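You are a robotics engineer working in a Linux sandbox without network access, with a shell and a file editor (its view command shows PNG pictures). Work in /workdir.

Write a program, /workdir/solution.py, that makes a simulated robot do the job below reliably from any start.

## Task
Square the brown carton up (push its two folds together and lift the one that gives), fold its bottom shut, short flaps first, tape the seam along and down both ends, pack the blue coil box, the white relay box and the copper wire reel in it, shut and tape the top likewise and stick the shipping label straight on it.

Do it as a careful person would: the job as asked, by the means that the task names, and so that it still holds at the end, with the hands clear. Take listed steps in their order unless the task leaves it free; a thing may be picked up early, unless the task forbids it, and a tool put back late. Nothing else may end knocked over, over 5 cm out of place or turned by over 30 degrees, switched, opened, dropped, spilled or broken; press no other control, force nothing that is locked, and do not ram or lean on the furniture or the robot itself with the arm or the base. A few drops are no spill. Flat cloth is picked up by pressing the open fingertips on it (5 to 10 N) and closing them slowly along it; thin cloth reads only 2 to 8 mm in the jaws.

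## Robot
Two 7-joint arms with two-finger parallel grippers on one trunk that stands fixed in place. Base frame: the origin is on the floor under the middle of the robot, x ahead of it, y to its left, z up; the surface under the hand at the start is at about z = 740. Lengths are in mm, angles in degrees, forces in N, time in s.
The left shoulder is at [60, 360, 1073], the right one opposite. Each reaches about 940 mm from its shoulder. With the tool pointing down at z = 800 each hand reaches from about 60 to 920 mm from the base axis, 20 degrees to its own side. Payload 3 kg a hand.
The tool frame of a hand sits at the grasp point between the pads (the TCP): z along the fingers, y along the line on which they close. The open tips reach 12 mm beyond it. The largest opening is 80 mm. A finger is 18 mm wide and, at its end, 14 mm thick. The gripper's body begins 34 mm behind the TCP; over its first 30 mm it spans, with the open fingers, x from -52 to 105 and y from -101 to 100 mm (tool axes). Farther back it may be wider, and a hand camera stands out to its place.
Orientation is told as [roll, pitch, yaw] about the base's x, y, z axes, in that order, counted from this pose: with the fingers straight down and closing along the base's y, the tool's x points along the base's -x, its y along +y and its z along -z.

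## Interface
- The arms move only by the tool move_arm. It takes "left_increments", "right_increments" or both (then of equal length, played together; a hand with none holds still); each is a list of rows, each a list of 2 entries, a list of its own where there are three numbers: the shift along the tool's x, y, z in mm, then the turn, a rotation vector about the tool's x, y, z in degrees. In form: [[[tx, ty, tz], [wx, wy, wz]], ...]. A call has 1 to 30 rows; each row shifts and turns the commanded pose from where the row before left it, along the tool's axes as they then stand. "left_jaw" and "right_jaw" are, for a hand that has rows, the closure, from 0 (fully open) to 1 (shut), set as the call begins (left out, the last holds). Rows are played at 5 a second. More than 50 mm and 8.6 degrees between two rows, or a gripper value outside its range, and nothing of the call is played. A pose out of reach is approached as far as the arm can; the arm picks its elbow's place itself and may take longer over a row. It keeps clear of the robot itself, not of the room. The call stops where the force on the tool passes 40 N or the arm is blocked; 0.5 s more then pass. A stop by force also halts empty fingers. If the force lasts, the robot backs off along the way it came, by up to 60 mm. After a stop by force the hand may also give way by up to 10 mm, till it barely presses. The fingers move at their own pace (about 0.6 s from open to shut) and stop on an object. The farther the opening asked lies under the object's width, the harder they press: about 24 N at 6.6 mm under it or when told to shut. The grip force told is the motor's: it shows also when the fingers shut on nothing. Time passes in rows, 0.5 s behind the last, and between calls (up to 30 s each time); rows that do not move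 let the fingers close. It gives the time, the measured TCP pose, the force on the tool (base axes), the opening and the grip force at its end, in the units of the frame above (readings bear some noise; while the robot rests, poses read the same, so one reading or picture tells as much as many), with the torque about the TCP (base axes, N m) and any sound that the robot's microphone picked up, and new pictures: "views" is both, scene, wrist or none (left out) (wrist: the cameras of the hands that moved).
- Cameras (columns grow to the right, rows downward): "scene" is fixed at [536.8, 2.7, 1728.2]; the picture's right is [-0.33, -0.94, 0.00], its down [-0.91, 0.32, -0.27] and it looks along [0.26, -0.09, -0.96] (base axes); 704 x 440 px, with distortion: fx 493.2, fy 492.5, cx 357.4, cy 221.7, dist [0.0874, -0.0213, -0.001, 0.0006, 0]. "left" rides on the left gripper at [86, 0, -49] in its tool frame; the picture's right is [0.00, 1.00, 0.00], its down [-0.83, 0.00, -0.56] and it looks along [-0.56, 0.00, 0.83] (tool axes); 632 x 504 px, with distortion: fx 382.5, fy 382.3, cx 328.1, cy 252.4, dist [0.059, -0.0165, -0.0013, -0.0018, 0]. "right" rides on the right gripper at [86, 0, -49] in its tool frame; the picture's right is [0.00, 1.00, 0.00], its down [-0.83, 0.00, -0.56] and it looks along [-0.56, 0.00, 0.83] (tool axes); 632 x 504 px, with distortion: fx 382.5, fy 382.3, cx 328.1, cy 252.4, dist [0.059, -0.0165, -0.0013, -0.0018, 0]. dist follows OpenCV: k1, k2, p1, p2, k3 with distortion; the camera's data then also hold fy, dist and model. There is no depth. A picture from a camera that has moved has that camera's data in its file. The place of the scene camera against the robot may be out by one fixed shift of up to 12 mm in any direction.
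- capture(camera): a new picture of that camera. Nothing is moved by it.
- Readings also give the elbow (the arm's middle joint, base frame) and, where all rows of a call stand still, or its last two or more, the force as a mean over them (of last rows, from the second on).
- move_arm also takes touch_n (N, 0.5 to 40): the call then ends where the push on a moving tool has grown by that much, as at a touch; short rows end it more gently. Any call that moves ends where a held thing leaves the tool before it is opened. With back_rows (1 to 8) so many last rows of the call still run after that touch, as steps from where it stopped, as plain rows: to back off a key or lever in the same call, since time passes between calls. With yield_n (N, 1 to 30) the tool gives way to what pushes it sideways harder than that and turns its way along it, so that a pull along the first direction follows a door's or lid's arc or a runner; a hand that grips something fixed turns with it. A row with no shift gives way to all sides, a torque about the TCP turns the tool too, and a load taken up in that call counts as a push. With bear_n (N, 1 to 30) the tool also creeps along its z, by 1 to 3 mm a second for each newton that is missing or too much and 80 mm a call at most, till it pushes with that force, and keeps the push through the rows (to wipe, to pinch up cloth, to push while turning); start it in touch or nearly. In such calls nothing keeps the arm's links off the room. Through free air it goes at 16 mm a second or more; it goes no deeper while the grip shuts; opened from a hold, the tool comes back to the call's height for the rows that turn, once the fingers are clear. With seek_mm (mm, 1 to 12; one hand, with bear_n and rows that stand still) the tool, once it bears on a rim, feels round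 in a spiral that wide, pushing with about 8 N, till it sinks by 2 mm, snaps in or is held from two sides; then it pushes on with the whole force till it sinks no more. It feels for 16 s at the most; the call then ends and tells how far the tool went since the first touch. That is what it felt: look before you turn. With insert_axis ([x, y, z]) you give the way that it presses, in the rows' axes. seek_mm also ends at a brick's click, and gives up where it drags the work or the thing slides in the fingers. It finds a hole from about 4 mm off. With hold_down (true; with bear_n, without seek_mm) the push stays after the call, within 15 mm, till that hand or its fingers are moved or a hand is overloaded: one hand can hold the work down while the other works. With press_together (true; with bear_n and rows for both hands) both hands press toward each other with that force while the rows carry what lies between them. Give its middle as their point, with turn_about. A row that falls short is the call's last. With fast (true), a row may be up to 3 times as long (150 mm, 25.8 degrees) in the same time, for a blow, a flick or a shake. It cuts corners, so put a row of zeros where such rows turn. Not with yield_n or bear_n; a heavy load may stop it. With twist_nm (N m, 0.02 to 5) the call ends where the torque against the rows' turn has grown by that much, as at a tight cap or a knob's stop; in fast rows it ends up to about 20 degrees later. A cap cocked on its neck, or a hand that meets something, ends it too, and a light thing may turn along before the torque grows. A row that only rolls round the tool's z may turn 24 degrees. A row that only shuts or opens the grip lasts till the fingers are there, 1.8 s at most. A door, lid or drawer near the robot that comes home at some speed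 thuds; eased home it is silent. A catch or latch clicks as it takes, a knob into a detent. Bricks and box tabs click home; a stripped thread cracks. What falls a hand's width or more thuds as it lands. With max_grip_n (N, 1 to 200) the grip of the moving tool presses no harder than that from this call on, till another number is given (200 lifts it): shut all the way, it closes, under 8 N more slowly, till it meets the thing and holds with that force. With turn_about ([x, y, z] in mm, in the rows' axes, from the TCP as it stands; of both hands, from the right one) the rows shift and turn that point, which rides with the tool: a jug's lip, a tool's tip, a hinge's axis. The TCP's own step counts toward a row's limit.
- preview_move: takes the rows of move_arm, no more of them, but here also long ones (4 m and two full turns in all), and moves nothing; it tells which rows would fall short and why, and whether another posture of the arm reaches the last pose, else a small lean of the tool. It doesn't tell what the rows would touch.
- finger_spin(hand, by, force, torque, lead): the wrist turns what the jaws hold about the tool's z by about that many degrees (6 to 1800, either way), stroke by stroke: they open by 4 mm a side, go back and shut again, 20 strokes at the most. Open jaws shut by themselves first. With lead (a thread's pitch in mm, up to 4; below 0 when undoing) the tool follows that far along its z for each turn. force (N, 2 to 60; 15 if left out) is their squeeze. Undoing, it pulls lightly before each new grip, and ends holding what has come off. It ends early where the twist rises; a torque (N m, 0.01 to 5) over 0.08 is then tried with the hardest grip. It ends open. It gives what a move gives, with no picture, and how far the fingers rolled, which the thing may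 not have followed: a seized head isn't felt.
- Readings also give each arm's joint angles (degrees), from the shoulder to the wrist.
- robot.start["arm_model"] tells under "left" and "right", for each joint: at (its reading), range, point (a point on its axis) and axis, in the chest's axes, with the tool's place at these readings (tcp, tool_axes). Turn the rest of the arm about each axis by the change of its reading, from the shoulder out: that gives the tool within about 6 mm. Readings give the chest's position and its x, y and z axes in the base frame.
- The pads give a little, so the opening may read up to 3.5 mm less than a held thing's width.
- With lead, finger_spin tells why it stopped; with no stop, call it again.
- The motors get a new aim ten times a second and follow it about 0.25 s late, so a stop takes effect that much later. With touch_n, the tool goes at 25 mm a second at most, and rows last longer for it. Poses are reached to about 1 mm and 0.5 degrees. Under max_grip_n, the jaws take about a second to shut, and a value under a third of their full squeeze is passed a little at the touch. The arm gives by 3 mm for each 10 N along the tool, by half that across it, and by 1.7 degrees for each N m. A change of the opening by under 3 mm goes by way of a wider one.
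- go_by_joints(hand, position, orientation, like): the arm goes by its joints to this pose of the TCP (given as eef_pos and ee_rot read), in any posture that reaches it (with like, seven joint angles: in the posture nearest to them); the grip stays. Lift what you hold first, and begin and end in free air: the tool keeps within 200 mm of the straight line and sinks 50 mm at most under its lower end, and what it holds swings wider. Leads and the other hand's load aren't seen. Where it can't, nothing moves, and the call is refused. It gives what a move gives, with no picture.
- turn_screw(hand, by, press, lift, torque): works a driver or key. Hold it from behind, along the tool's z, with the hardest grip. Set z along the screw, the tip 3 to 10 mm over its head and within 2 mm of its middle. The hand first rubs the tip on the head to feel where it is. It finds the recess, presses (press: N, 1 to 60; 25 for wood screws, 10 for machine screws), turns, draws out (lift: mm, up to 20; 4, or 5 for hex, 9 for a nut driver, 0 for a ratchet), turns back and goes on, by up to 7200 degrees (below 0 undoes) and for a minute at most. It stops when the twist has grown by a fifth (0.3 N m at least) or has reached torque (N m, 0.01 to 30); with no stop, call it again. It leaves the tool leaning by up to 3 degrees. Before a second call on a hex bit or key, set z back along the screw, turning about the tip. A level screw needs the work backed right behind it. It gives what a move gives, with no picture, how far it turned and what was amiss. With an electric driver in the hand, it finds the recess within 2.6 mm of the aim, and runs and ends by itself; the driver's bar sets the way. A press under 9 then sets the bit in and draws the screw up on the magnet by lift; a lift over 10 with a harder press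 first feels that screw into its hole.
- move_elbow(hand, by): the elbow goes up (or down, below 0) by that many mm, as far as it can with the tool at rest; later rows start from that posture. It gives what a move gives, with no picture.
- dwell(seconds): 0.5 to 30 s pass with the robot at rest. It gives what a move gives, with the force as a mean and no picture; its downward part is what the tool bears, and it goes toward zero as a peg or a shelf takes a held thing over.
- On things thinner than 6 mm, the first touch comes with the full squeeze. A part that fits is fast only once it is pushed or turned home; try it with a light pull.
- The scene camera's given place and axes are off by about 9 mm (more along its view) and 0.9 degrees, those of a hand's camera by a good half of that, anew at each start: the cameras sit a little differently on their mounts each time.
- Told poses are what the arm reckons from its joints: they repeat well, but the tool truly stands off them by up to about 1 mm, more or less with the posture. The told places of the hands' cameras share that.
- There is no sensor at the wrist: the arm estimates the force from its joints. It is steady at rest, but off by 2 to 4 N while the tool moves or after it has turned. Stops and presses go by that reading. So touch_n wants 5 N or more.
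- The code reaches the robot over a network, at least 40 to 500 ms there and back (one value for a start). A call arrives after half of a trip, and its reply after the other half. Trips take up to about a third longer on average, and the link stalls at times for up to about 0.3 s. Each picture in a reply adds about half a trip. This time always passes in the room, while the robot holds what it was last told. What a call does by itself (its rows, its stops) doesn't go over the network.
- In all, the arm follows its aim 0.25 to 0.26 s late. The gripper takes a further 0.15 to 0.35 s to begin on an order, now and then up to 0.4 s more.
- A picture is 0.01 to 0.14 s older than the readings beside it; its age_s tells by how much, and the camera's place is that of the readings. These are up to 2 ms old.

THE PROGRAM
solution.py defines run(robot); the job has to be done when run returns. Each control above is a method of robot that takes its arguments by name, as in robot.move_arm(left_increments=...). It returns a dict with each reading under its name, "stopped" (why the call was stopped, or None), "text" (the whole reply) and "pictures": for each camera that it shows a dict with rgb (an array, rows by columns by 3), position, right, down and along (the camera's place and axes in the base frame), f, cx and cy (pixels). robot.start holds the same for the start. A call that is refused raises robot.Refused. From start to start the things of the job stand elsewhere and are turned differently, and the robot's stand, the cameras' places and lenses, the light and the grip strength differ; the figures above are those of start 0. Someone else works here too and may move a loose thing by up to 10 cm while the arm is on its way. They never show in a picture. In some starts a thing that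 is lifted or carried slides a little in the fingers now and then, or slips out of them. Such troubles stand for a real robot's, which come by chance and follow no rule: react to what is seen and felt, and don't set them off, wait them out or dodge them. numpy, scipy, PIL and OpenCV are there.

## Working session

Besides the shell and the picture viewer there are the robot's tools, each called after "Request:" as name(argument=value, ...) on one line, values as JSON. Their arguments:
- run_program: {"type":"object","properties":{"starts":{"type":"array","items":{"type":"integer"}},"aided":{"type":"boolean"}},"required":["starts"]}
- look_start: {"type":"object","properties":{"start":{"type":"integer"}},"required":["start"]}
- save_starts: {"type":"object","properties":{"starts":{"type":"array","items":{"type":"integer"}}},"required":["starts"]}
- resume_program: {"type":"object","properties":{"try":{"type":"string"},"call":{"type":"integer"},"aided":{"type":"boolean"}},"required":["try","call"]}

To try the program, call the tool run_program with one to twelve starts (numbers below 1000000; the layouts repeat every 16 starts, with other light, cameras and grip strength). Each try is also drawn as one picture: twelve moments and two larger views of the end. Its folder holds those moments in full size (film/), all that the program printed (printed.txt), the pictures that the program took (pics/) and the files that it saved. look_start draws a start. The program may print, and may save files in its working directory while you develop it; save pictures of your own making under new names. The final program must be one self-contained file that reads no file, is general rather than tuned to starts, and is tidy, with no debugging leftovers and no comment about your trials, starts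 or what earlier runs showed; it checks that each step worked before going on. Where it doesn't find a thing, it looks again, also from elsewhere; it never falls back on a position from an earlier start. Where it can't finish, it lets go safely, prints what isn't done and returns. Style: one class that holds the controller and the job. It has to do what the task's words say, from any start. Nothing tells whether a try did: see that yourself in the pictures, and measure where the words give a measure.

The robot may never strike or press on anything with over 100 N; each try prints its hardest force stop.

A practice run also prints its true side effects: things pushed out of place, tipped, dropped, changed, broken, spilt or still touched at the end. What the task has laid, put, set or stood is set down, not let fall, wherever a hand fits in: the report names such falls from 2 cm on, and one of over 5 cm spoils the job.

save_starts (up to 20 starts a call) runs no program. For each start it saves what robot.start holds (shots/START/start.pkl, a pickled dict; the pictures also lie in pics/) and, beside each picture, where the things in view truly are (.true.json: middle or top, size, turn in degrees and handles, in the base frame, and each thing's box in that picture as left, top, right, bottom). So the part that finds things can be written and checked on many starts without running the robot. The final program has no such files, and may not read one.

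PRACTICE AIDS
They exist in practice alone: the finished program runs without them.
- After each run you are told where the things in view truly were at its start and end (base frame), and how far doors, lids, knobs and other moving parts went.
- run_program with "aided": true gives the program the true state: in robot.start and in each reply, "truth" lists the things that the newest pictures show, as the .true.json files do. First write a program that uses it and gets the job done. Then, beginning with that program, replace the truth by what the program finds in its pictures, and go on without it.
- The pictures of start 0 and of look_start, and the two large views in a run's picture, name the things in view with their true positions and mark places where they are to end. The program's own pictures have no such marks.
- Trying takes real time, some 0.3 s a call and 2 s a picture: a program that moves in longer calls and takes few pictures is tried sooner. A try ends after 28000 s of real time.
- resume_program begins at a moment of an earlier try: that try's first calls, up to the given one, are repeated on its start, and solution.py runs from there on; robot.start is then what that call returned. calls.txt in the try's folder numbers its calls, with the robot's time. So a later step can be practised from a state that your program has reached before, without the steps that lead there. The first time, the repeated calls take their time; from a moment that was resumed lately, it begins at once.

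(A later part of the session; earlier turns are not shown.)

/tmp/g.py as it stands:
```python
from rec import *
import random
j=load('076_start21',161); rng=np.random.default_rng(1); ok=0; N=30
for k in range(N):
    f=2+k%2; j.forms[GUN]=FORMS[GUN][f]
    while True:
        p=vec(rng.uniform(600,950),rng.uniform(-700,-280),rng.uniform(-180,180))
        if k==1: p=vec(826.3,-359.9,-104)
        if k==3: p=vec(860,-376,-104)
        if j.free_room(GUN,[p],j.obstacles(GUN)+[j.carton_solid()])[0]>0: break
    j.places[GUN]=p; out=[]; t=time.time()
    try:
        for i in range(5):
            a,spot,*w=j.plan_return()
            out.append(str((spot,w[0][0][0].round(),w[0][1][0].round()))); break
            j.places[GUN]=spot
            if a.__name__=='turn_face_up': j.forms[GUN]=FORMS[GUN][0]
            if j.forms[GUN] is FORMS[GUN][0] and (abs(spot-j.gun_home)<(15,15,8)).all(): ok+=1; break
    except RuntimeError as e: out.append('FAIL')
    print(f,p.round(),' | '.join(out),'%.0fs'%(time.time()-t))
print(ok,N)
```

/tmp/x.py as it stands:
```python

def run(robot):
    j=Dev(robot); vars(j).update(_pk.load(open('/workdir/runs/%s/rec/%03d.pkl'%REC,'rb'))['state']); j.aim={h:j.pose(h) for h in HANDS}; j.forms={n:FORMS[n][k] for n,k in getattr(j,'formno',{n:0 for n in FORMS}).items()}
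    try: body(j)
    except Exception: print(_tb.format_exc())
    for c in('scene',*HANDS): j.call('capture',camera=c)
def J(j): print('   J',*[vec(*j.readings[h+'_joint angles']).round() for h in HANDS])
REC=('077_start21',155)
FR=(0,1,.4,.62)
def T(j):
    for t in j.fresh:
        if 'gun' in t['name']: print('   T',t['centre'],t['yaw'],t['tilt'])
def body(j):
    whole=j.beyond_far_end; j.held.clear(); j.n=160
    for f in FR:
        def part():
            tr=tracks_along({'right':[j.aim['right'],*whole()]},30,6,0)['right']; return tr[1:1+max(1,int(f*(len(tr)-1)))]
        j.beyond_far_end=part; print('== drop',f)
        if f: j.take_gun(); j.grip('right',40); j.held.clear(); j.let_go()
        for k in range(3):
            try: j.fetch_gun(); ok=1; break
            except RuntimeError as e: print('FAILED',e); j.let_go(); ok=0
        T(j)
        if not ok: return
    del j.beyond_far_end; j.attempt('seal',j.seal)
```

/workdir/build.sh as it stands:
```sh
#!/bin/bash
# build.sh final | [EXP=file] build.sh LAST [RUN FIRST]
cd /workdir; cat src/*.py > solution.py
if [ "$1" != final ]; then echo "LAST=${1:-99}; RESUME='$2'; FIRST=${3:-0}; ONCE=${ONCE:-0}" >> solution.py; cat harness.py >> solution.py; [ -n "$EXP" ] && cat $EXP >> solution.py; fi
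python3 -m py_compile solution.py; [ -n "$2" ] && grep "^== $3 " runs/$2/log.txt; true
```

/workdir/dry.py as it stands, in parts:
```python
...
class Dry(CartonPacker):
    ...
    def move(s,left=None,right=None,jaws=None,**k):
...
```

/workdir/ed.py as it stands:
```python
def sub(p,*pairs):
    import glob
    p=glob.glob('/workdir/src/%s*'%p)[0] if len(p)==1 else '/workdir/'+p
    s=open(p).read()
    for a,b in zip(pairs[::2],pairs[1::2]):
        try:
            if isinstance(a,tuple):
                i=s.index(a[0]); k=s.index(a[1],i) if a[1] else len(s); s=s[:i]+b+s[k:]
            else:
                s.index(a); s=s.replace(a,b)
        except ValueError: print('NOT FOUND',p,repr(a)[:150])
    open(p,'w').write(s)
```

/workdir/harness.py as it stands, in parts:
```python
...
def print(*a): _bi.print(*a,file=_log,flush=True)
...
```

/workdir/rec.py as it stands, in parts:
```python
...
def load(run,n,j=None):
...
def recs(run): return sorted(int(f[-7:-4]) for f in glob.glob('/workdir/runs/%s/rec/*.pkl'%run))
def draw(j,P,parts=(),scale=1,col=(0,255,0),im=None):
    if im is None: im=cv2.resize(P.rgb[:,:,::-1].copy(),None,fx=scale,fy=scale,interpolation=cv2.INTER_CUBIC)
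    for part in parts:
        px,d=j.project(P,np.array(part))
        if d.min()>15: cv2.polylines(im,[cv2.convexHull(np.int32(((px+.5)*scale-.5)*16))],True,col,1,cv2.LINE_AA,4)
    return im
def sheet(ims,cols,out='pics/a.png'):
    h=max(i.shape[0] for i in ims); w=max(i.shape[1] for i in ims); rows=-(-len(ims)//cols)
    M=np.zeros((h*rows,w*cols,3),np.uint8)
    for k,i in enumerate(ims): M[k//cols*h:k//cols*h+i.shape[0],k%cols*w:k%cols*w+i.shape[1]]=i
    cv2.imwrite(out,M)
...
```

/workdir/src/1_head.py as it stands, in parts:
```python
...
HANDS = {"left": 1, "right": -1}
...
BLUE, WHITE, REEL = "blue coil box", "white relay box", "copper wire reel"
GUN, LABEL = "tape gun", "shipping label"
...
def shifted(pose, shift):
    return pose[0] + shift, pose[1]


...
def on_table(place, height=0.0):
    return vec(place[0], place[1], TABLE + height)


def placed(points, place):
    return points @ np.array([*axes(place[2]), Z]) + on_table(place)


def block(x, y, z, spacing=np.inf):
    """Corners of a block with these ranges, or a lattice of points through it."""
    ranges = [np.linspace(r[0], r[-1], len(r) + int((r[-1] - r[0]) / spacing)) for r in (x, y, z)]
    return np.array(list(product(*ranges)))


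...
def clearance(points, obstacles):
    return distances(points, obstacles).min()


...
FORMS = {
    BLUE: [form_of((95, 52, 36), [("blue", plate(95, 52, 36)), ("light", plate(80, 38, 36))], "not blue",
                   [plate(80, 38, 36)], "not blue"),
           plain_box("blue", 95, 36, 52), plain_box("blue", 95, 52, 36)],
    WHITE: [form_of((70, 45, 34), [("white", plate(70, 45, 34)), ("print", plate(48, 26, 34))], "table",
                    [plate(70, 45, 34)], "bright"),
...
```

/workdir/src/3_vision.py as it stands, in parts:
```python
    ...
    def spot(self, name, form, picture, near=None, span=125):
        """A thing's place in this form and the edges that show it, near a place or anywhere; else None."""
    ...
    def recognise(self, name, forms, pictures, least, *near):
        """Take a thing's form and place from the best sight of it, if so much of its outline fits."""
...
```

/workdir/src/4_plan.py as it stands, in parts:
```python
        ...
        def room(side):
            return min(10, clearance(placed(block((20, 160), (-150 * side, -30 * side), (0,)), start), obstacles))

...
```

Request:
resume_program(try="077_start21", call=160, aided=true)

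```text
start 21: the program ran to its end; ended at 958 s after 75 calls; force stops 5, the hardest at 49 N; side effects: none; picture: runs/078_start21/film.png
truly, at the start (base frame, mm): brown carton middle [799.0, -300.0, 742.0], turned -95.0 degrees; blue coil box middle [705.0, -53.0, 758.0], turned -149.0 degrees; brown carton inside top [755.0, -296.0, 818.0], turned -95.0 degrees; white relay box middle [641.0, 225.0, 757.0], turned 54.0 degrees; copper wire reel middle [701.0, 53.0, 760.0], turned -165.0 degrees; shipping label middle [854.0, 15.0, 815.0], turned -101.0 degrees; brown carton front bottom flap middle [711.0, -292.0, 742.0], turned to 0.0 degrees (shut 90.0, open 0.0); brown carton back bottom flap middle [698.0, -442.0, 751.0], turned to 0.0 degrees (shut 90.0, open 0.0); brown carton left bottom flap middle [718.0, -258.0, 748.0], turned to 0.0 degrees (shut 90.0, open 0.0); brown carton right bottom flap middle [699.0, -477.0, 744.0], turned to -0.0 degrees (shut 90.0, open 0.0); brown carton back wall middle [786.0, -450.0, 751.0], turned to 178.0 degrees (shut 90.0, open 0.0); brown carton left wall middle [803.0, -265.0, 748.0], turned to 2.0 degrees (shut 90.0, open 0.0); brown carton left top flap middle [887.0, -273.0, 748.0], turned to 0.0 degrees (shut 90.0, open 0.0); brown carton front top flap middle [888.0, -308.0, 742.0], turned to 0.0 degrees (shut 90.0, open 0.0); brown carton back top flap middle [875.0, -457.0, 751.0], turned to 0.0 degrees (shut 90.0, open 0.0); red tape gun middle [762.0, -648.0, 769.0], turned 12.0 degrees
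truly, at the end (base frame, mm): blue coil box middle [705.0, 167.0, 758.0], turned 150.0 degrees; brown carton inside top [684.0, -131.0, 911.0], turned -31.0 degrees; white relay box middle [601.0, 295.0, 757.0], turned 90.0 degrees; copper wire reel middle [600.0, 191.0, 760.0], turned -165.0 degrees; shipping label middle [854.0, 15.0, 815.0], turned -101.0 degrees; red tape gun middle [935.0, -406.0, 789.0], turned 97.0 degrees; leaflet middle [1114.0, -308.0, 873.0], turned -87.0 degrees; brown carton right bottom flap middle [751.0, -169.0, 914.0], turned to 88.6 degrees (shut 90.0, open 0.0); parcel scale middle [1095.0, -750.0, 749.0], turned -94.0 degrees; brown carton front bottom flap middle [659.0, -173.0, 944.0], turned to 45.9 degrees (shut 90.0, open 0.0)
truly, parts that move: brown carton front bottom flap turns from 90 (shut) to 0 (open) degrees: 0 at the start, 0 to 90.3 on the way, 45.9 at the end; brown carton back bottom flap turns from 90 (shut) to 0 (open) degrees: 0 at the start, 0 to 90.3 on the way, 47.6 at the end; brown carton left bottom flap turns from 90 (shut) to 0 (open) degrees: 0 at the start, 0 to 90 on the way, 88.6 at the end; brown carton right bottom flap turns from 90 (shut) to 0 (open) degrees: -0 at the start, -0 to 90 on the way, 88.6 at the end; brown carton back wall turns from 90 (shut) to 0 (open) degrees: 178 at the start, 92.5 to 178 on the way, 92.5 at the end; brown carton left wall turns from 90 (shut) to 0 (open) degrees: 2 at the start, 2 to 87.5 on the way, 87.5 at the end; brown carton left top flap turns from 90 (shut) to 0 (open) degrees: 0 at the start, 0 to 0 on the way, 0 at the end; brown carton front top flap turns from 90 (shut) to 0 (open) degrees: 0 at the start, 0 to 1 on the way, 1 at the end
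```

```bash
cd /workdir && cut -c1-150 runs/078_start21/log.txt | grep -v "None err\|find>park\|find [lr]\|>rise\|let_go" | sed 's/body>//;s/fetch_gun>//' | head -70; ls runs/078_start21/rec | tr '\n' ' '
```

```text
== drop 0
      spot tape gun 1 right [ 959.8 -454.5  101.4] sc0.63 sh0.49 err [ 40.9  13.6 -26.6] 
      spot tape gun 1 right [ 959.8 -454.5  101.4] sc0.63 sh0.49 err None 
      spot tape gun 2 scene [ 911.7 -460.3  128.9] sc0.70 sh0.68 err None 
      spot tape gun 2 right [ 910.  -483.2  140.4] sc0.54 sh0.47 err None 
      spot tape gun 2 right [ 918.1 -458.7  125.5] sc0.60 sh0.77 err None 
172 603.4 fetch_gun r[ 805 -476 1011] e1.3 F[ 1 -1  0] w80.0  PIC
      spot tape gun 2 right [ 914.8 -462.9  128.2] sc0.57 sh0.76 err [-4.2  5.2  0.2] 
173 612.2 topple>drag r[ 821 -448  854] e0.9 F[ 0 -4  3] w4.0  
174 614.1 topple>drag r[ 820 -447  829] e1.1 F[ 1 -4  5] w4.0  
175 616.4 topple>drag r[ 875 -404  828] e1.6 F[ 2 -4  4] w4.0  
176 618.3 topple>drag r[ 865 -403  987] e1.5 F[ 2 -4  5] w4.0  
      spot tape gun 1 right [ 970.9 -429.   100.8] sc0.58 sh0.48 err None 
      spot tape gun 1 right [ 970.9 -429.   100.8] sc0.58 sh0.48 err None 
      spot tape gun 2 scene [ 941.  -441.4  114.3] sc0.77 sh0.68 err None 
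      spot tape gun 2 right [ 931.3 -478.5  125.2] sc0.41 sh0.44 err None 
      spot tape gun 2 right [ 945.3 -449.7  115.3] sc0.61 sh0.65 err None 
      spot tape gun 2 right [ 945.1 -443.3  112.1] sc0.52 sh0.77 err None 
189 710.4 fetch_gun r[ 806 -457 1012] e0.8 F[ 0 -1  2] w80.0  PIC
      spot tape gun 1 right [ 956.6 -444.5  108.5] sc0.70 sh0.43 err [11.8  7.4 -5.5] 
      spot tape gun 2 right [ 943.2 -446.6  114. ] sc0.18 sh0.69 err [-1.6  5.4  0. ] 
      spot tape gun 3 right [ 970.3 -434.8   99.3] sc0.48 sh0.59 err [ 25.5  17.1 -14.7] 
190 721.1 topple>drag r[ 892 -378  856] e3.8 F[ 0 -4 15] w4.0  
192 725.6 topple>drag r[ 893 -377  856] e28.5 F[-2 -4 11] w4.0   STOP stopped in row 11 (right hand): the force on the tool passed its 
192 725.6 topple>drag r[ 893 -377  856] e28.5 F[-2 -4 11] w4.0   STOP stopped in row 11 (right hand): the force on the tool passed its 
FAILED stopped in row 11 (right hand): the force on the tool passed its limit at 40 N (the readings are from after the stop); the commanded pose is no
      spot tape gun 2 scene [ 937.2 -439.9   96.9] sc0.74 sh0.71 err None 
      spot tape gun 2 right [ 937.5 -444.6   98.7] sc0.61 sh0.78 err None 
      spot tape gun 2 right [ 934.7 -446.5   99.9] sc0.51 sh0.83 err None 
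      spot tape gun 2 right [ 938.4 -444.3   96.9] sc0.69 sh0.80 err None 
      spot tape gun 3 right [ 965.1 -484.2   75.5] sc0.39 sh0.46 err None 
      spot tape gun 3 right [ 963.1 -473.6   80.4] sc0.48 sh0.51 err None 
208 829.7 fetch_gun r[ 807 -458 1011] e2.1 F[ 1 -1  1] w80.0  PIC
      spot tape gun 1 right [ 963.3 -451.9   81.3] sc0.79 sh0.61 err [ 26.2  -0.4 -15.7] 
      spot tape gun 2 right [ 933.4 -467.2   97. ] sc0.41 sh0.52 err [ -3.7 -15.8  -0. ] 
      spot tape gun 3 right [ 964.4 -434.7   84. ] sc0.52 sh0.57 err [ 27.4  16.7 -13. ] 
209 834.8 nudge>park l[ 370  540 1030] e0.2 F[-3 -1  1] w80.0  PIC
210 838.4 nudge>drag r[ 947 -478  833] e17.2 F[ 0 -4 -4] w3.8   STOP stopped in row 12 (right hand): the force on the tool passed its l
FAILED stopped in row 12 (right hand): the force on the tool passed its limit at 40 N (the readings are from after the stop); the commanded pose is no
      spot tape gun 2 scene [ 938.5 -437.3   97. ] sc0.73 sh0.71 err None 
      spot tape gun 2 right [ 934.2 -450.5  100.5] sc0.49 sh0.62 err None 
      spot tape gun 2 right [ 938.1 -443.9   99. ] sc0.52 sh0.83 err None 
      spot tape gun 2 right [ 938.8 -441.3   97.5] sc0.70 sh0.80 err None 
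      spot tape gun 3 right [ 965.5 -482.8   77. ] sc0.39 sh0.44 err None 
      spot tape gun 3 right [ 964.6 -451.2   87.8] sc0.44 sh0.42 err None 
      spot tape gun 3 right [ 963.9 -469.9   81.2] sc0.47 sh0.51 err None 
225 935.6 fetch_gun r[ 808 -458 1010] e1.2 F[ 0 -1 -1] w79.8  PIC
      spot tape gun 1 right [ 965.1 -449.2   81.5] sc0.78 sh0.60 err [ 27.    0.2 -15.5] 
      spot tape gun 2 right [ 934.6 -466.9   97.5] sc0.40 sh0.50 err [ -3.4 -17.5   0.5] 
      spot tape gun 3 right [ 957.  -455.9   87.6] sc0.29 sh0.64 err [18.9 -6.5 -9.4] 
226 940.4 nudge>park l[ 370  539 1031] e1.0 F[1 1 1] w80.0  PIC
227 944.0 nudge>drag r[ 954 -477  829] e13.2 F[ 1 -4 12] w3.9  
229 950.9 nudge>drag r[ 954 -483  818] e30.9 F[ 1 -3 -5] w3.9   STOP stopped in row 21 (right hand): the force on the tool passed its l
229 950.9 nudge>drag r[ 954 -483  818] e30.9 F[ 1 -3 -5] w3.9   STOP stopped in row 21 (right hand): the force on the tool passed its l
FAILED stopped in row 21 (right hand): the force on the tool passed its limit at 45 N (the readings are from after the stop); the commanded pose is no
   T [935.0, -406.0, 789.0] 97.0 90
161.pkl 162.pkl 163.pkl 164.pkl 165.pkl 166.pkl 167.pkl 168.pkl 169.pkl 170.pkl 171.pkl 172.pkl 178.pkl 179.pkl 180.pkl 181.pkl 182.pkl 183.pkl 184.pkl 185.pkl 186.pkl 187.pkl 188.pkl 189.pkl 197.pkl 198.pkl 199.pkl 200.pkl 201.pkl 202.pkl 203.pkl 204.pkl 205.pkl 206.pkl 207.pkl 208.pkl 209.pkl 214.pkl 215.pkl 216.pkl 217.pkl 218.pkl 219.pkl 220.pkl 221.pkl 222.pkl 223.pkl 224.pkl 225.pkl 226.pkl 233.pkl 234.pkl 235.pkl 
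```

```bash
cd /workdir && cat > /tmp/e.py <<'E'
from ed import sub
sub('5','''self.recognise(GUN, FORMS[GUN], [self.pictures["right"]], 0.55, self.places[GUN], 50)''',
'''self.recognise(GUN, [self.forms[GUN]], [self.pictures["right"]], 0.6, self.places[GUN], 20)''')
sub('4','''(67, side * y, 72)) for y in (62, -8)]''','''(67, side * y, z)) for y, z in ((55, 62), (-25, 112))]''',
'''its stroke that push''','''its rising stroke that push''')
E
./py /tmp/e.py; ./py /tmp/g.py | cut -c1-120 | grep -c FAIL; EXP=/tmp/x.py ./build.sh 10
```

```text
3
```

Request:
resume_program(try="077_start21", call=160, aided=true)

```text
start 21: the program ran to its end; ended at 2784 s after 372 calls; force stops 0; side effects: none; picture: runs/079_start21/film.png
truly, at the start (base frame, mm): brown carton middle [799.0, -300.0, 742.0], turned -95.0 degrees; blue coil box middle [705.0, -53.0, 758.0], turned -149.0 degrees; brown carton inside top [755.0, -296.0, 818.0], turned -95.0 degrees; white relay box middle [641.0, 225.0, 757.0], turned 54.0 degrees; copper wire reel middle [701.0, 53.0, 760.0], turned -165.0 degrees; shipping label middle [854.0, 15.0, 815.0], turned -101.0 degrees; brown carton front bottom flap middle [711.0, -292.0, 742.0], turned to 0.0 degrees (shut 90.0, open 0.0); brown carton back bottom flap middle [698.0, -442.0, 751.0], turned to 0.0 degrees (shut 90.0, open 0.0); brown carton left bottom flap middle [718.0, -258.0, 748.0], turned to 0.0 degrees (shut 90.0, open 0.0); brown carton right bottom flap middle [699.0, -477.0, 744.0], turned to -0.0 degrees (shut 90.0, open 0.0); brown carton back wall middle [786.0, -450.0, 751.0], turned to 178.0 degrees (shut 90.0, open 0.0); brown carton left wall middle [803.0, -265.0, 748.0], turned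 to 2.0 degrees (shut 90.0, open 0.0); brown carton left top flap middle [887.0, -273.0, 748.0], turned to 0.0 degrees (shut 90.0, open 0.0); brown carton front top flap middle [888.0, -308.0, 742.0], turned to 0.0 degrees (shut 90.0, open 0.0); brown carton back top flap middle [875.0, -457.0, 751.0], turned to 0.0 degrees (shut 90.0, open 0.0); red tape gun middle [762.0, -648.0, 769.0], turned 12.0 degrees
truly, at the end (base frame, mm): blue coil box middle [705.0, 167.0, 758.0], turned 150.0 degrees; brown carton inside top [693.0, -122.0, 911.0], turned -26.0 degrees; white relay box middle [601.0, 295.0, 757.0], turned 90.0 degrees; copper wire reel middle [600.0, 191.0, 760.0], turned -165.0 degrees; shipping label middle [854.0, 15.0, 815.0], turned -101.0 degrees; red tape gun middle [978.0, -379.0, 769.0], turned 99.0 degrees; brown carton right wall middle [796.0, -173.0, 866.0], turned to 87.5 degrees (shut 90.0, open 0.0); brown carton right bottom flap middle [763.0, -155.0, 914.0], turned to 88.6 degrees (shut 90.0, open 0.0); leaflet middle [1116.0, -307.0, 873.0], turned -86.0 degrees; brown carton front bottom flap middle [671.0, -166.0, 944.0], turned to 45.9 degrees (shut 90.0, open 0.0); brown carton right top flap middle [796.0, -173.0, 782.0], turned to -0.0 degrees (shut 90.0, open 0.0); brown carton back bottom flap middle [720.0, -81.0, 943.0], turned to 47.3 degrees (shut 90.0, open 0.0); brown carton front top flap middle [659.0, -190.0, 778.0], turned to 0.8 degrees (shut 90.0, open 0.0); brown carton back wall middle [732.0, -56.0, 866.0], turned to 92.5 degrees (shut 90.0, open 0.0); brown carton left bottom flap middle [629.0, -92.0, 914.0], turned to 88.6 degrees (shut 90.0, open 0.0)
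truly, parts that move: brown carton front bottom flap turns from 90 (shut) to 0 (open) degrees: 0 at the start, 0 to 46.8 on the way, 45.9 at the end; brown carton back bottom flap turns from 90 (shut) to 0 (open) degrees: 0 at the start, 0 to 47.6 on the way, 47.3 at the end; brown carton left bottom flap turns from 90 (shut) to 0 (open) degrees: 0 at the start, 0 to 88.6 on the way, 88.6 at the end; brown carton right bottom flap turns from 90 (shut) to 0 (open) degrees: -0 at the start, -0 to 88.6 on the way, 88.6 at the end; brown carton back wall turns from 90 (shut) to 0 (open) degrees: 178 at the start, 92.5 to 178 on the way, 92.5 at the end; brown carton left wall turns from 90 (shut) to 0 (open) degrees: 2 at the start, 2 to 87.5 on the way, 87.5 at the end; brown carton left top flap turns from 90 (shut) to 0 (open) degrees: 0 at the start, 0 to 0 on the way, 0 at the end; brown carton front top flap turns from 90 (shut) to 0 (open) degrees: 0 at the start, 0 to 1 on the way, 0.8 at the end
```

```bash
cd /workdir && cut -c1-150 runs/079_start21/log.txt | grep -v "None err\|find>park\|find [lr]\|>rise\|let_go\|err None" | sed 's/body>//;s/fetch_gun>//' | head -40; grep -c . runs/079_start21/log.txt;  grep "FAILED\|   T " runs/079_start21/log.txt | cut -c1-100
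```

```text
== drop 0
      spot tape gun 1 right [ 959.6 -455.1  101.2] sc0.62 sh0.51 err [ 40.7  13.  -26.8] 
      spot tape gun 1 right [ 943.3 -454.3  114.1] sc0.62 sh0.51 err [ 24.4  13.8 -13.9] 
172 601.6 fetch_gun r[ 804 -477 1011] e0.9 F[ 1 -1 -1] w80.0  PIC
      spot tape gun 2 right [ 915.1 -462.4  128.2] sc0.62 sh0.76 err [-3.8  5.7  0.2] 
173 607.5 topple>drag r[ 827 -443  843] e1.2 F[ 1 -3  4] w4.0  
174 609.5 topple>drag r[ 827 -443  819] e0.9 F[ 1 -4  5] w4.0  
175 612.1 topple>drag r[ 889 -393  869] e1.2 F[ 0 -4  4] w4.0  
176 614.1 topple>drag r[ 878 -394 1027] e0.6 F[ 1 -5  4] w4.0  
189 707.1 fetch_gun r[ 809 -462 1013] e2.3 F[-1 -1  0] w80.0  PIC
190 714.0 topple>drag r[ 866 -456  849] e2.3 F[-1 -5  5] w4.0  
191 715.9 topple>drag r[ 866 -456  823] e1.4 F[ 0 -5  3] w4.0  
192 718.6 topple>drag r[ 913 -392  874] e1.9 F[ 1 -5  5] w4.0  
193 720.7 topple>drag r[ 895 -391 1028] e1.8 F[ 0 -4  4] w4.0  
206 815.3 fetch_gun r[ 807 -462 1014] e2.4 F[ 2 -1  0] w80.0  PIC
207 821.6 topple>drag r[ 866 -458  848] e1.9 F[ 2 -2  3] w3.9  
208 823.5 topple>drag r[ 866 -458  823] e2.1 F[ 1 -4  4] w3.9  
209 826.2 topple>drag r[ 912 -393  874] e2.5 F[ 0 -2  4] w3.9  
210 828.3 topple>drag r[ 893 -393 1029] e2.9 F[ 0 -2  5] w3.9  
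223 923.5 fetch_gun r[ 806 -462 1012] e1.1 F[-1 -1  1] w80.0  PIC
224 929.8 topple>drag r[ 865 -456  847] e0.4 F[ 0 -4  4] w3.8  
225 931.7 topple>drag r[ 865 -456  822] e0.3 F[ 1 -3  6] w3.8  
226 934.5 topple>drag r[ 911 -392  872] e0.4 F[ 0 -4  5] w3.8  
227 936.4 topple>drag r[ 894 -392 1026] e0.8 F[ 1 -5  4] w3.8  
240 1031.5 fetch_gun r[ 807 -463 1012] e0.4 F[ 2  0 -1] w80.0  PIC
241 1037.8 topple>drag r[ 866 -459  847] e0.6 F[ 0 -3  5] w3.8  
242 1039.7 topple>drag r[ 865 -458  822] e0.4 F[ 0 -2  3] w3.8  
243 1042.4 topple>drag r[ 911 -393  872] e0.4 F[ 0 -3  4] w3.8  
244 1044.4 topple>drag r[ 893 -394 1026] e0.9 F[ 1 -3  1] w3.8  
257 1137.8 fetch_gun r[ 807 -464 1012] e0.7 F[1 0 1] w80.0  PIC
258 1144.3 topple>drag r[ 866 -459  847] e1.0 F[ 0 -4  4] w3.9  
259 1146.2 topple>drag r[ 866 -459  822] e0.7 F[ 2 -4  5] w3.9  
260 1148.9 topple>drag r[ 912 -394  872] e0.8 F[ 1 -4  5] w3.9  
261 1150.9 topple>drag r[ 894 -394 1026] e1.1 F[ 0 -3  4] w3.9  
274 1245.6 fetch_gun r[ 807 -465 1013] e1.6 F[ 1 -1  2] w79.8  PIC
275 1251.9 topple>drag r[ 865 -459  847] e1.0 F[ 0 -3  5] w4.3  
276 1253.8 topple>drag r[ 865 -459  823] e1.4 F[ 1 -3  5] w4.3  
277 1256.6 topple>drag r[ 910 -394  873] e1.4 F[ 0 -2  6] w4.3  
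278 1258.5 topple>drag r[ 893 -394 1028] e1.6 F[ 0 -4  3] w4.3  
FAILED the gun isn't back in its place
1148
FAILED the gun isn't back in its place
FAILED the gun isn't back in its place
FAILED the gun isn't back in its place
   T [978.0, -379.0, 769.0] 99.0 0
```

```bash
cd /workdir && sed -n '/^189 /,/^206 /p' runs/079_start21/log.txt | grep "sc0" | cut -c1-100 | head; cat > /tmp/e.py <<'E'
from ed import sub
sub('3','''product((650, 850), range(-760, 400, 230))''','''product((650, 850, 1000)[:2 + (name == GUN)], range(-760, 400, 230))''')
sub('4',('''        """A hand and its rising stroke''','''        for side, lean, hand, roll'''),'''        """A hand and its rising stroke that push the gun off its edge, to where there is room."""
        def cost(side):
            area = placed(block((20, 160), (-150 * side, -30 * side), (0,)), start)
            return (np.linalg.norm(area.mean(axis=0) - on_table((720, -520)))
                    - 20 * min(10, clearance(area, obstacles)) - 40 * side * self.forms[GUN].facing)

''','''product(sorted((facing, -facing), key=room, reverse=True),
                                              (0, 20, 35), HANDS, range(0, 360, 30)):''','''product(sorted((1, -1), key=cost), (0, 20, 35), HANDS, range(0, 360, 30)):''')
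E
./py /tmp/e.py; for r in 066_start21 066_start35 066_start16 066_start17 066_start38; do echo $r; sed -n '/^== 6/,/^== 8/p' runs/$r/log.txt | grep -B1 -A2 "pack l.* w[3-5][0-9]\..*\(STOP\|$\)" | grep "pack l\|grip" | cut -c1-120 | grep -v "9[0-9][0-9]\]"; done; ls runs/066_start21 runs/066_start21/film
```

```text
      spot tape gun 2 right [ 958.6 -452.9  145.2] sc0.46 sh0.57 err None 
      spot tape gun 2 right [ 962.8 -406.4  129.4] sc0.22 sh0.47 err None 
      spot tape gun 2 left [ 964.1 -334.4  129. ] sc0.37 sh0.62 err None 
      spot tape gun 2 right [ 960.1 -463.6  143.8] sc0.38 sh0.41 err None 
066_start21
212 653.7 pack l[ 751 -110  827] e0.9 F[-3 -2  0] w50.9  
213 655.6 pack l[ 751 -111  819] e22.7 F[-1 -3  2] w50.9   STOP stopped in row 4 (left hand): the force on the tool chan
214 657.7 pack>grip l[ 751 -111  818] e0.8 F[-1 -3  2] w74.0  
225 693.3 pack l[695 -84 816] e1.9 F[-4  0  2] w44.7  
226 695.5 pack l[695 -85 789] e3.3 F[-1  0  1] w44.7  
227 697.6 pack>grip l[696 -86 789] e2.9 F[-2  1  1] w54.8  
066_start35
187 579.8 pack l[ 750 -106  827] e1.4 F[-2 -2 -3] w50.2  
188 581.6 pack l[ 751 -107  819] e22.8 F[-1  1 -1] w50.2   STOP stopped in row 4 (left hand): the force on the tool chan
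189 583.8 pack>grip l[ 751 -106  819] e0.7 F[-1  0  0] w74.2  
242 712.9 pack l[695 -82 816] e1.7 F[-1  2 -2] w44.5  
243 715.0 pack l[695 -83 790] e3.5 F[ 1 -2  8] w44.5  
244 717.6 pack>grip l[695 -83 790] e3.7 F[-1 -2  3] w55.4  
066_start16
066_start17
066_start38
186 509.8 pack l[ 750 -101  826] e1.6 F[ 1 -2 -3] w50.3  
187 511.6 pack l[ 750 -101  802] e5.9 F[0 2 9] w50.3  
188 514.3 pack>grip l[ 750 -101  802] e6.6 F[-1  2  2] w74.5  
197 542.2 pack l[694 -75 818] e2.1 F[-2  1  6] w44.5  
198 544.1 pack l[695 -75 800] e13.5 F[ 0  0 -1] w44.5   STOP stopped in row 5 (left hand): the force on the tool changed
199 546.0 pack>grip l[696 -76 801] e1.8 F[ 0  0 -1] w54.6  
runs/066_start21:
calls.txt
cp-1.pkl
cp0.pkl
cp1.pkl
cp10.pkl
cp2.pkl
cp3.pkl
cp4.pkl
cp5.pkl
cp6.pkl
cp7.pkl
cp8.pkl
cp9.pkl
film
film.png
log.txt
pics
printed.txt
rec
solution.py

runs/066_start21/film:
00_0s.png
01_102s.png
02_160s.png
03_283s.png
04_418s.png
05_595s.png
06_660s.png
07_710s.png
08_778s.png
09_911s.png
10_959s.png
11_969s.pngsed: can't read runs/066_start17/log.txt: No such file or directory
```

```bash
cd /workdir && for r in runs/060_* runs/066_*; do echo "$r $(sed -n '/^== 6/,/^== 7/p' $r/log.txt | grep -B1 "pack>grip l" | grep -v "grip\|^--" | tail -1 | cut -c10-62) | $(sed -n '/^== 6/,/^== 7/p' $r/log.txt | grep 'carton upright' | tail -1 | sed 's/.*err//' | cut -c1-110) |$(sed -n '/^== 7/,/^== 8/p' $r/log.txt | grep -B1 "pack>grip l" | grep -v "grip\|^--" | tail -1 | cut -c28-62)"; done | cut -c6-; sed -n '/^== 6/,/^== 7/p' runs/066_start21/log.txt | tail -22 | cut -c1-150
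```

```text
060_start17  |  |
060_start18  |  |
060_start19  pack l[ 752 -105  801] e5.4 F[-3  1  7] w50.4   |  [1.1 0.3 0.5 0. ] bbf=90 btf=-55 fbf=90 ftf=-56 ltf=-58 lw=87 rbf=89 rtf=-56 |0] e3.7 F[0 0 7] w44.5  
060_start20  pack l[ 749 -104  802] e5.5 F[1 1 8] w50.4   |  [ 0.8 -0.6  0.5 -0. ] bbf=90 btf=-54 fbf=90 ftf=-56 ltf=-56 lw=87 rbf=89 rtf=-56 |1] e5.0 F[ 1  3 12] w44.5  
060_start22  pack l[ 751 -107  802] e6.5 F[-2  2  6] w50.9   |  [ 0.8  0.6  0.5 -0. ] btf=-53 fbf=90 ftf=-55 ltf=-56 lw=87 rbf=89 rtf=-56 |0] e4.3 F[0 1 4] w44.6  
060_start24  pack l[ 751 -106  802] e5.7 F[0 2 6] w50.5   |  [0.7 0.7 0.5 0.4] bbf=90 btf=-55 fbf=90 ftf=-56 ltf=-56 lw=87 rbf=89 rtf=-55 |0] e4.3 F[1 2 5] w44.6  
060_start25  pack l[ 752 -107  801] e5.6 F[0 1 8] w50.5   |  [0.2 1.1 0.5 0. ] bbf=90 btf=-55 fbf=90 ftf=-56 ltf=-57 lw=87 rbf=89 rtf=-56 |3] e7.1 F[ 1  3 10] w44.6  
060_start26  pack l[ 753 -106  802] e6.0 F[0 0 7] w50.8   |  [ 0.8  0.7  0.5 -0.1] btf=-54 fbf=90 ftf=-56 ltf=-58 lw=87 rbf=89 rtf=-56 |0] e5.0 F[ 1 -1  6] w44.6  
060_start29  pack l[ 754 -105  801] e5.5 F[-2  0  9] w50.5   |  [ 0.8 -0.6  0.5  0.3] btf=-54 fbf=90 ftf=-55 ltf=-57 lw=87 rbf=89 rtf=-57 |0] e3.8 F[-2  0  5] w44.5  
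060_start44  pack l[ 750 -107  802] e5.8 F[-2  2  7] w50.7   |  [-0.3  0.9  0.5  0.3] bbf=90 btf=-53 fbf=90 ftf=-55 ltf=-55 lw=87 rbf=89 rtf=-56 |7] e21.0 F[-2 -2 -4] w44.5   STOP s
060_start48  pack l[ 750 -107  801] e5.2 F[ 1 -1  7] w50.4 LIM7=1 |  [1.5 0.9 0.5 0.3] bbf=90 btf=-54 fbf=90 ftf=-55 ltf=-57 lw=87 rbf=89 rtf=-56 |2] e5.4 F[2 1 8] w44.4  
060_start53  pack l[ 748 -107  801] e5.4 F[-1  1  8] w50.7   |  [ 0.  -0.8  0.5  0.3] bbf=90 btf=-55 fbf=90 ftf=-56 ltf=-57 lw=87 rbf=89 rtf=-57 |1] e4.4 F[-3  1  7] w44.8  
066_start16  |  |
066_start21  pack l[ 751 -111  819] e22.7 F[-1 -3  2] w50.9   STO |  [ 0.7 -1.4  0.5 -0.3] bbf=90 btf=-54 fbf=90 ftf=-56 ltf=-58 lw=87 rbf=89 rtf=-57 |9] e3.3 F[-1  0  1] w44.7  
066_start27  pack l[ 748 -104  800] e4.6 F[0 1 7] w50.4   |  [0.2 0.4 0.5 0.4] bbf=90 btf=-56 fbf=90 ftf=-56 ltf=-56 lw=87 rbf=89 rtf=-57 |1] e4.9 F[0 2 7] w44.4  
066_start30  |  |
066_start31  |  |
066_start33  |  |
066_start34  pack l[ 747 -107  801] e5.9 F[-1  0  8] w51.0   |  [ 1.  -0.1  0.5 -0.4] bbf=90 btf=-56 fbf=90 ftf=-57 ltf=-57 lw=88 rbf=89 rtf=-56 |5] e9.2 F[ 0  0 -3] w44.7   STOP st
066_start35  pack l[ 751 -107  819] e22.8 F[-1  1 -1] w50.2   STO |  [-0.4  0.2  0.5  0.5] bbf=90 btf=-54 fbf=90 ftf=-57 ltf=-59 lw=89 rbf=89 rtf=-56 |0] e3.5 F[ 1 -2  8] w44.5  
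066_start36  pack l[ 753 -109  802] e5.9 F[ 0 -1  6] w51.0   |  [ 1.7 -0.2  0.5  0. ] bbf=90 btf=-55 fbf=90 ftf=-55 ltf=-57 lw=87 rbf=89 rtf=-56 |
066_start38  pack l[ 750 -101  802] e5.9 F[0 2 9] w50.3   |  [0.2 0.9 0.5 0.1] btf=-55 fbf=90 ftf=-55 ltf=-55 lw=87 rbf=89 rtf=-57 |0] e13.5 F[ 0  0 -1] w44.5   STOP s
066_start39  pack l[ 751 -102  802] e6.6 F[ 1  0 12] w50.8   |  [-0.1  1.2  0.5 -0.3] bbf=90 btf=-54 fbf=90 ftf=-55 ltf=-57 lw=87 rbf=89 rtf=-56 |0] e3.2 F[-2  3  6] w44.6  
066_start40  pack l[ 750 -100  801] e4.9 F[-1  0  8] w50.8   |  [-0.2  1.8  0.5 -0.3] bbf=90 btf=-55 fbf=90 ftf=-56 ltf=-56 lw=89 rbf=89 rtf=-57 |2] e5.8 F[ 2  3 12] w44.6  
      carton upright srl [ 680 -122  -28   93    2  -54    1  -56] sc0.91 sh0.96 err [ 0.2 -1.3  0.5 -0.1] bbf=90 btf=-54 fbf=90 ftf=-56 ltf=1 lw=87 r
      carton upright srl [ 680 -122  -28   93    2  -54    1  -56] sc0.95 sh0.95 err [ 0.2 -1.3  0.5 -0.1] bbf=90 btf=-54 fbf=90 ftf=-56 ltf=1 lw=87 r
201 614.2 pack>open_out>splay l[600 -79 911] e1.1 F[-1 -1  2] w55.9 r[ 758 -164  910] e0.9 F[ 0 -2  5] w56.2  
202 618.0 pack>open_out>splay l[540 -48 839] e1.7 F[-4  1  5] w55.8 r[ 819 -196  839] e2.5 F[ 1 -1 10] w56.4  
203 621.5 pack>open_out>splay l[524 -39 987] e0.6 F[-2  0 -2] w55.9 r[ 818 -207  986] e1.1 F[ 1 -1  4] w56.2  
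204 624.8 pack>open_out>splay>view_carton l[ 607   81 1102] e0.6 F[0 1 0] w55.9 r[ 606 -321 1101] e1.7 F[0 0 2] w56.2  PIC
      carton upright srl [ 680 -122  -29   92  -58  -53  -56  -56] sc0.90 sh0.95 err [ 0.7 -1.4  0.5 -0.3] bbf=90 btf=-54 fbf=90 ftf=-56 ltf=-58 lw=87
      carton upright srl [ 680 -122  -29   92  -58  -53  -56  -56] sc0.93 sh0.95 err [ 0.7 -1.4  0.5 -0.3] bbf=90 btf=-54 fbf=90 ftf=-56 ltf=-58 lw=87
205 629.0 pack>park r[ 369 -540 1029] e1.6 F[-1  0  0] w56.2  PIC
206 634.6 pack>pick l[716 160 883] e1.0 F[ 2 -2 -2] w74.0  PIC
      spot blue coil box ['left'] [705.1 167.2 -29.6] sc0.70 sh0.94 err [0.1 0.2 0.4] 
207 636.4 pack>pick l[696 171 818] e1.5 F[1 0 0] w74.0  PIC
      spot blue coil box ['left'] [704.9 167.5 -29.8] sc0.67 sh0.95 err [-0.1  0.5  0.2] 
208 639.5 pack>pick l[682 179 775] e1.2 F[ 2  1 -1] w74.0  
209 641.6 pack>pick>grip l[682 180 775] e0.8 F[ 1  1 -3] w50.9  
210 643.5 pack>rise l[682 181 940] e0.5 F[ 1  0 -3] w50.9  
212 653.7 pack l[ 751 -110  827] e0.9 F[-3 -2  0] w50.9  
213 655.6 pack l[ 751 -111  819] e22.7 F[-1 -3  2] w50.9   STOP stopped in row 4 (left hand): the force on the tool changed by as much as was asked; t
214 657.7 pack>grip l[ 751 -111  818] e0.8 F[-1 -3  2] w74.0  
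215 660.2 pack l[726 -95 940] e0.8 F[ 0  0 -1] w74.0  PIC
      !search 0.95 [ 754.5 -124.9   60.7]
== 7 pack the white relay box call 215 t 660.2 cpu 51
```

```bash
cd /workdir && cat > /tmp/e.py <<'E'
from ed import sub
sub('5','''        self.move(left=pose, step=6, touch=14)
''','''        if self.move(left=pose, step=6, touch=22):
            self.move(left=shifted(self.aim["left"], -8 * Z), step=4)
''')
E
./py /tmp/e.py; grep -B4 -A1 "isn't where" runs/066_start35/log.txt | cut -c1-150 | head -50; grep -B12 -A12 "hasn't turned" runs/066_start36/log.txt | cut -c1-190
```

```text
      spot white relay box ['left'] None err None [646. 317.  31.]
197 609.5 pack>pick>look_again>rise l[642 314 999] e0.9 F[-1  2  0] w67.2  
198 612.6 pack>pick>look_again>find>park l[ 371  540 1029] e1.2 F[1 0 1] w67.2 r[ 370 -540 1029] e0.9 F[3 1 1] w56.0  PIC
      spot white relay box ['scene'] [644.7 315.1  30.5] sc0.59 sh0.80 err [-1.3 -1.9 -0.5] 
FAILED pack the white relay box the white relay box isn't where it was
202 616.3 let_go>rise l[ 371  540 1049] e1.4 F[1 2 0] w67.2  
--
      spot white relay box ['left'] None err None [646. 317.  31.]
211 640.9 pack>pick>look_again>rise l[640 313 999] e1.4 F[0 2 0] w67.2  
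212 643.8 pack>pick>look_again>find>park l[ 368  539 1029] e2.2 F[1 2 2] w67.2 r[ 369 -540 1029] e1.4 F[2 4 1] w56.0  PIC
      spot white relay box ['scene'] [644.7 315.1  30.4] sc0.59 sh0.80 err [-1.3 -1.9 -0.6] 
FAILED pack the white relay box the white relay box isn't where it was
216 647.5 let_go>rise l[ 369  539 1050] e1.7 F[0 2 1] w67.2  
--
      spot white relay box ['left'] None err None [646. 317.  31.]
225 672.1 pack>pick>look_again>rise l[642 314 999] e0.6 F[0 2 1] w67.2  
226 675.1 pack>pick>look_again>find>park l[ 370  540 1028] e2.2 F[0 1 2] w67.2 r[ 369 -540 1029] e1.4 F[0 0 2] w56.0  PIC
      spot white relay box ['scene'] [644.7 315.1  30.5] sc0.59 sh0.80 err [-1.3 -1.9 -0.5] 
FAILED pack the white relay box the white relay box isn't where it was
230 678.9 let_go>rise l[ 370  540 1048] e1.5 F[-1  2  2] w67.2  
      carton bottom up srl [ 661 -135    0   88   84   84   83   80] sc0.91 sh0.90 err [ 0.4  0.   0.5 -0.4] bbf=90 btf=1 fbf=90 ftf=0 lbf=89 ltf=0 lw=87 rbf=89
141 411.4 turn_over>tumble l[664 -24 884] e1.1 F[ 4  0 -1] w44.0 r[ 660 -246  884] e2.1 F[-2  0  1] w44.0  
142 412.5 turn_over>tumble l[664 -36 885] e1.0 F[ 4  2 -1] w44.0 r[ 660 -235  884] e2.1 F[-1 -1  1] w44.0  
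143 414.4 turn_over>tumble l[666 -43 885] e5.1 F[ 2 10 -1] w44.0 r[ 660 -229  884] e5.8 F[-1 -7  0] w44.0  
144 422.4 turn_over>tumble l[629 -42 867] e5.1 F[ 3  7 -2] w44.0 r[ 625 -228  867] e5.1 F[-3 -6  3] w44.0 LIM7=-207  
145 423.9 turn_over>tumble l[628 -42 855] e4.5 F[2 9 0] w43.8 r[ 624 -228  856] e5.7 F[-4 -6  4] w43.8 LIM7=-208  
146 425.2 turn_over>tumble l[628 -24 855] e1.5 F[ 3  2 -3] w44.0 r[ 625 -247  855] e2.0 F[-4  2  1] w44.0 LIM7=-208  
147 426.7 turn_over>tumble l[627   4 985] e0.6 F[ 1  2 -5] w44.0 r[ 625 -273  984] e1.6 F[-2  2  0] w44.0  
148 429.4 turn_over>tumble>view_carton l[ 607   81 1101] e0.7 F[ 2  0 -1] w44.0 r[ 606 -321 1101] e1.6 F[0 0 2] w44.0  PIC
151 435.9 turn_over>tumble>view_carton l[ 606   81 1101] e1.0 F[ 3  2 -3] w44.0 r[ 607 -321 1102] e0.3 F[-2  1  1] w44.0  PIC
      carton on end srl [ 689 -211    7   88    0  -28   13   21] sc0.54 sh0.34 err [-47.4 -69.8  -9.6   7.4] bbf=90 btf=0 fbf=90 ftf=0 lbf=89 ltf=1 lw=87 rbf=89
      carton bottom up srl [ 751 -141    0   87   82   85   90   85] sc0.70 sh0.92 err [ 0.4 -0.4  0.5 -0.3] bbf=90 btf=0 fbf=90 ftf=0 lbf=89 ltf=1 lw=87 rbf=89
FAILED turn it over the carton hasn't turned
155 438.8 let_go>rise l[ 607   81 1122] e0.5 F[ 2  2 -2] w44.0  
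156 439.7 let_go>rise r[ 607 -321 1122] e0.8 F[-1  1  0] w44.0  
157 440.8 turn_over>view_carton l[ 607   81 1101] e0.5 F[ 3  1 -3] w44.0 r[ 607 -321 1101] e0.3 F[-1 -1  1] w44.0  PIC
      carton bottom up srl [ 751 -141    0   87   82   85   90   82] sc0.90 sh0.94 err [ 0.4 -0.4  0.5 -0.4] bbf=90 btf=0 fbf=90 ftf=0 lbf=89 ltf=1 lw=87 rbf=89
158 444.2 turn_over>tumble l[730 -28 884] e1.6 F[ 2  0 -4] w44.0 r[ 728 -252  884] e0.8 F[-2  1  2] w44.0  
159 445.3 turn_over>tumble l[730 -41 884] e0.4 F[ 2  2 -3] w44.0 r[ 728 -240  884] e0.9 F[-3  1  2] w44.0  
160 447.2 turn_over>tumble l[731 -47 884] e5.2 F[ 1 10 -3] w44.0 r[ 729 -234  885] e4.7 F[-2 -6  1] w44.0  
161 449.9 turn_over>tumble l[640 -42 894] e5.3 F[ 5  7 -4] w44.0 r[ 638 -228  896] e4.6 F[-1 -5  1] w44.0  
162 451.4 turn_over>tumble l[639 -42 884] e4.6 F[ 5  6 -1] w44.0 r[ 639 -228  884] e5.1 F[-1 -8  4] w44.0  
163 452.7 turn_over>tumble l[638 -23 883] e1.2 F[ 3  0 -4] w44.0 r[ 638 -246  884] e1.4 F[-2  0  0] w44.0  
164 455.0 turn_over>tumble l[ 638    4 1013] e1.1 F[ 2  2 -2] w44.0 r[ 639 -273 1014] e0.6 F[-2  3  2] w44.0  
165 457.1 turn_over>tumble>view_carton l[ 606   82 1102] e1.4 F[ 0  0 -3] w44.0 r[ 608 -321 1101] e0.3 F[-2  0  0] w44.0  PIC
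```

```bash
cd /workdir && grep -B2 "spot white relay box \['left'\]" runs/066_start35/log.txt | tail -22 | cut -c1-120; cat > /tmp/g3.py <<'E'
from rec import *
run='066_start35'; ims=[]
for n in recs(run):
    if n in range(192,240):
        j=load(run,n)
        if list(j.pictures)!=['left'] or WHITE not in j.places: continue
        P=j.pictures['left']; f=FORMS[WHITE][0]
        old=j.refine; out=[]
        def ref(*a): r=old(*a); out.append((r[0].round(1),round(r[1],2))); return r
        j.refine=ref; os=j.search
        def se(*a): r=os(*a); out.append(round(r[0],2)); return r
        j.search=se
        r=j.spot(WHITE,f,P,j.places[WHITE],40); print(n,out)
        ims.append(draw(j,P,[placed(z,j.places[WHITE]) for _,z in f.zones]))
sheet(ims[::2][:2]+ims[-2:],2)
E
./py /tmp/g3.py; sed -n 3,25p src/3_vision.py;  sed -n 64,86p src/3_vision.py
```

```text
195 605.3 pack>pick l[621 301 881] e0.7 F[-1  2  2] w67.2  PIC
      spot white relay box ['left'] [645.5 316.1  30.7] sc0.60 sh0.94 err [-0.5 -0.9 -0.3] 
196 607.2 pack>pick l[642 314 816] e0.9 F[-1  2  1] w67.2  PIC
      spot white relay box ['left'] None err None [646. 317.  31.]
--
208 632.3 pack>park r[ 369 -541 1029] e1.9 F[3 2 1] w56.0  PIC
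209 636.8 pack>pick l[619 300 881] e1.2 F[-1  2  2] w67.2  PIC
      spot white relay box ['left'] [645.3 316.2  30.7] sc0.59 sh0.94 err [-0.7 -0.8 -0.3] 
210 638.6 pack>pick l[641 313 815] e1.3 F[0 2 1] w67.2  PIC
      spot white relay box ['left'] None err None [646. 317.  31.]
--
222 663.5 pack>park r[ 370 -541 1029] e1.7 F[1 1 0] w56.0  PIC
223 667.9 pack>pick l[621 300 881] e1.2 F[1 2 1] w67.2  PIC
      spot white relay box ['left'] [645.5 316.5  30.7] sc0.59 sh0.94 err [-0.5 -0.5 -0.3] 
224 669.8 pack>pick l[642 313 816] e1.1 F[0 2 0] w67.2  PIC
      spot white relay box ['left'] None err None [646. 317.  31.]
--
236 695.0 pack>park r[ 369 -540 1029] e1.6 F[2 2 0] w56.0  PIC
237 699.4 pack>pick l[619 301 882] e1.4 F[0 2 1] w67.2  PIC
      spot white relay box ['left'] [645.8 316.2  30.7] sc0.59 sh0.94 err [-0.2 -0.8 -0.3] 
238 701.3 pack>pick l[641 315 816] e1.7 F[-1  1  2] w67.2  PIC
      spot white relay box ['left'] [645.9 316.2  30.2] sc0.36 sh0.64 err [-0.1 -0.8 -0.8] 
195 [0.43, 0.6, (array([645.5, 316.1,  30.7]), np.float64(0.94))]
196 [0.25, 0.36, (array([645.6, 320.2,  24.9]), np.float64(0.35)), 0.36, (array([645.6, 320.2,  24.9]), np.float64(0.35))]
200 [0.15, 0.46, (array([644.5, 317. ,  30. ]), np.float64(0.78)), 0.46, (array([644.5, 317. ,  30. ]), np.float64(0.78))]
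209 [0.4, 0.59, (array([645.3, 316.2,  30.7]), np.float64(0.94))]
210 [0.25, 0.36, (array([645.9, 318.8,  26. ]), np.float64(0.4)), 0.36, (array([645.9, 318.8,  26. ]), np.float64(0.4))]
214 [0.17, 0.46, (array([644.6, 316.7,  29.2]), np.float64(0.78)), 0.46, (array([644.6, 316.7,  29.2]), np.float64(0.78))]
223 [0.4, 0.59, (array([645.5, 316.5,  30.7]), np.float64(0.94))]
224 [0.26, 0.36, (array([646. , 319.6,  25.2]), np.float64(0.38)), 0.36, (array([646. , 319.6,  25.2]), np.float64(0.38))]
228 [0.16, 0.44, (array([645.6, 317.8,  31.8]), np.float64(0.77)), 0.46, (array([644.5, 316.9,  30.3]), np.float64(0.79))]
237 [0.41, 0.59, (array([645.8, 316.2,  30.7]), np.float64(0.94))]
238 [0.25, 0.36, (array([645.9, 316.2,  30.2]), np.float64(0.64)), 0.36, (array([645.9, 316.2,  30.2]), np.float64(0.64))]
    def develop(self, camera, shot):
        """An undistorted picture as warmth, redness and brightness against the table's grey."""
        lens = np.array([[shot["f"], 0, shot["cx"]], [0, shot.get("fy", shot["f"]), shot["cy"]],
                         [0, 0, 1]])
        height, width = np.shape(shot["rgb"])[:2]
        maps = cv2.initUndistortRectifyMap(lens, vec(*shot.get("dist", [0] * 5)), None, lens,
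                                           (width, height), cv2.CV_32FC1)
        rgb = cv2.remap(np.float32(shot["rgb"]), *maps, cv2.INTER_LINEAR)
        red, green, blue = cv2.split(np.log(cv2.GaussianBlur(rgb, (0, 0), 0.6) + 10))
        seen = np.uint8((maps[0] > 2) & (maps[0] < width - 3) & (maps[1] > 2) & (maps[1] < height - 3))
        picture = SimpleNamespace(
            camera=camera, lens=lens, seen=seen, eye=vec(*shot["position"]),
            axes=np.array([shot["right"], shot["down"], shot["along"]], float),
            colours=cv2.merge([red - blue, red - green, green]))
        self.hide_robot(picture)
        if camera not in self.grey:
            bench = block((600, 900), (-450, 300), (TABLE,), 10)
            colours, visible = self.sample(picture, bench[None])
            colours = colours[visible & (abs(colours[..., 0] + 0.05) < 0.25)]
            self.grey[camera] = np.median(colours[colours[:, 2] > np.percentile(colours[:, 2], 25)], axis=0)
        picture.colours -= self.grey[camera]
        return picture

    def top_view(self, picture, middle, half, cell):
        """The picture on a level grid round a point: its tones, and which cells are seen."""
        scale = picture.lens[0, 0] / np.linalg.norm(middle - picture.eye)
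        colours, seen = self.sample(picture, level_grid(middle, half, cell), 0.45 * cell * scale)
        warmth, redness, brightness = cv2.split(colours)
        plain = ramp(abs(warmth), 0.4, 0.2)
        brightness -= np.clip(np.percentile(np.append(brightness[seen & (plain > 0.9)], 0), 62), -0.6, 0.3)

        def kernel(size):
            return cv2.getStructuringElement(cv2.MORPH_ELLIPSE, (int(size / cell) | 1,) * 2)

        blank = cv2.morphologyEx(brightness, cv2.MORPH_CLOSE, kernel(16))
        raised = blank - cv2.morphologyEx(blank, cv2.MORPH_OPEN, kernel(56))
        dark = plain * ramp(brightness, -0.3, -0.55)
        light = plain * ramp(blank, -0.45, -0.2)
        tones = {"card": ramp(warmth, 0.15, 0.4), "red": ramp(redness, 0.55, 0.8),
                 "blue": ramp(warmth, -0.2, -0.5), "dark": dark, "light": light,
                 "white": light * ramp(raised, 0.02, 0.12), "any": np.ones_like(dark),
                 "table": plain * ramp(blank, -0.7, -0.45) * ramp(raised, 0.2, 0.06),
                 "print": plain * ramp(cv2.blur(blank - brightness, (5, 5)), 0.03, 0.12)}
        tones.update({"not " + name: 1 - tone for name, tone in tones.items()})
        return tones, np.float32(seen)
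```

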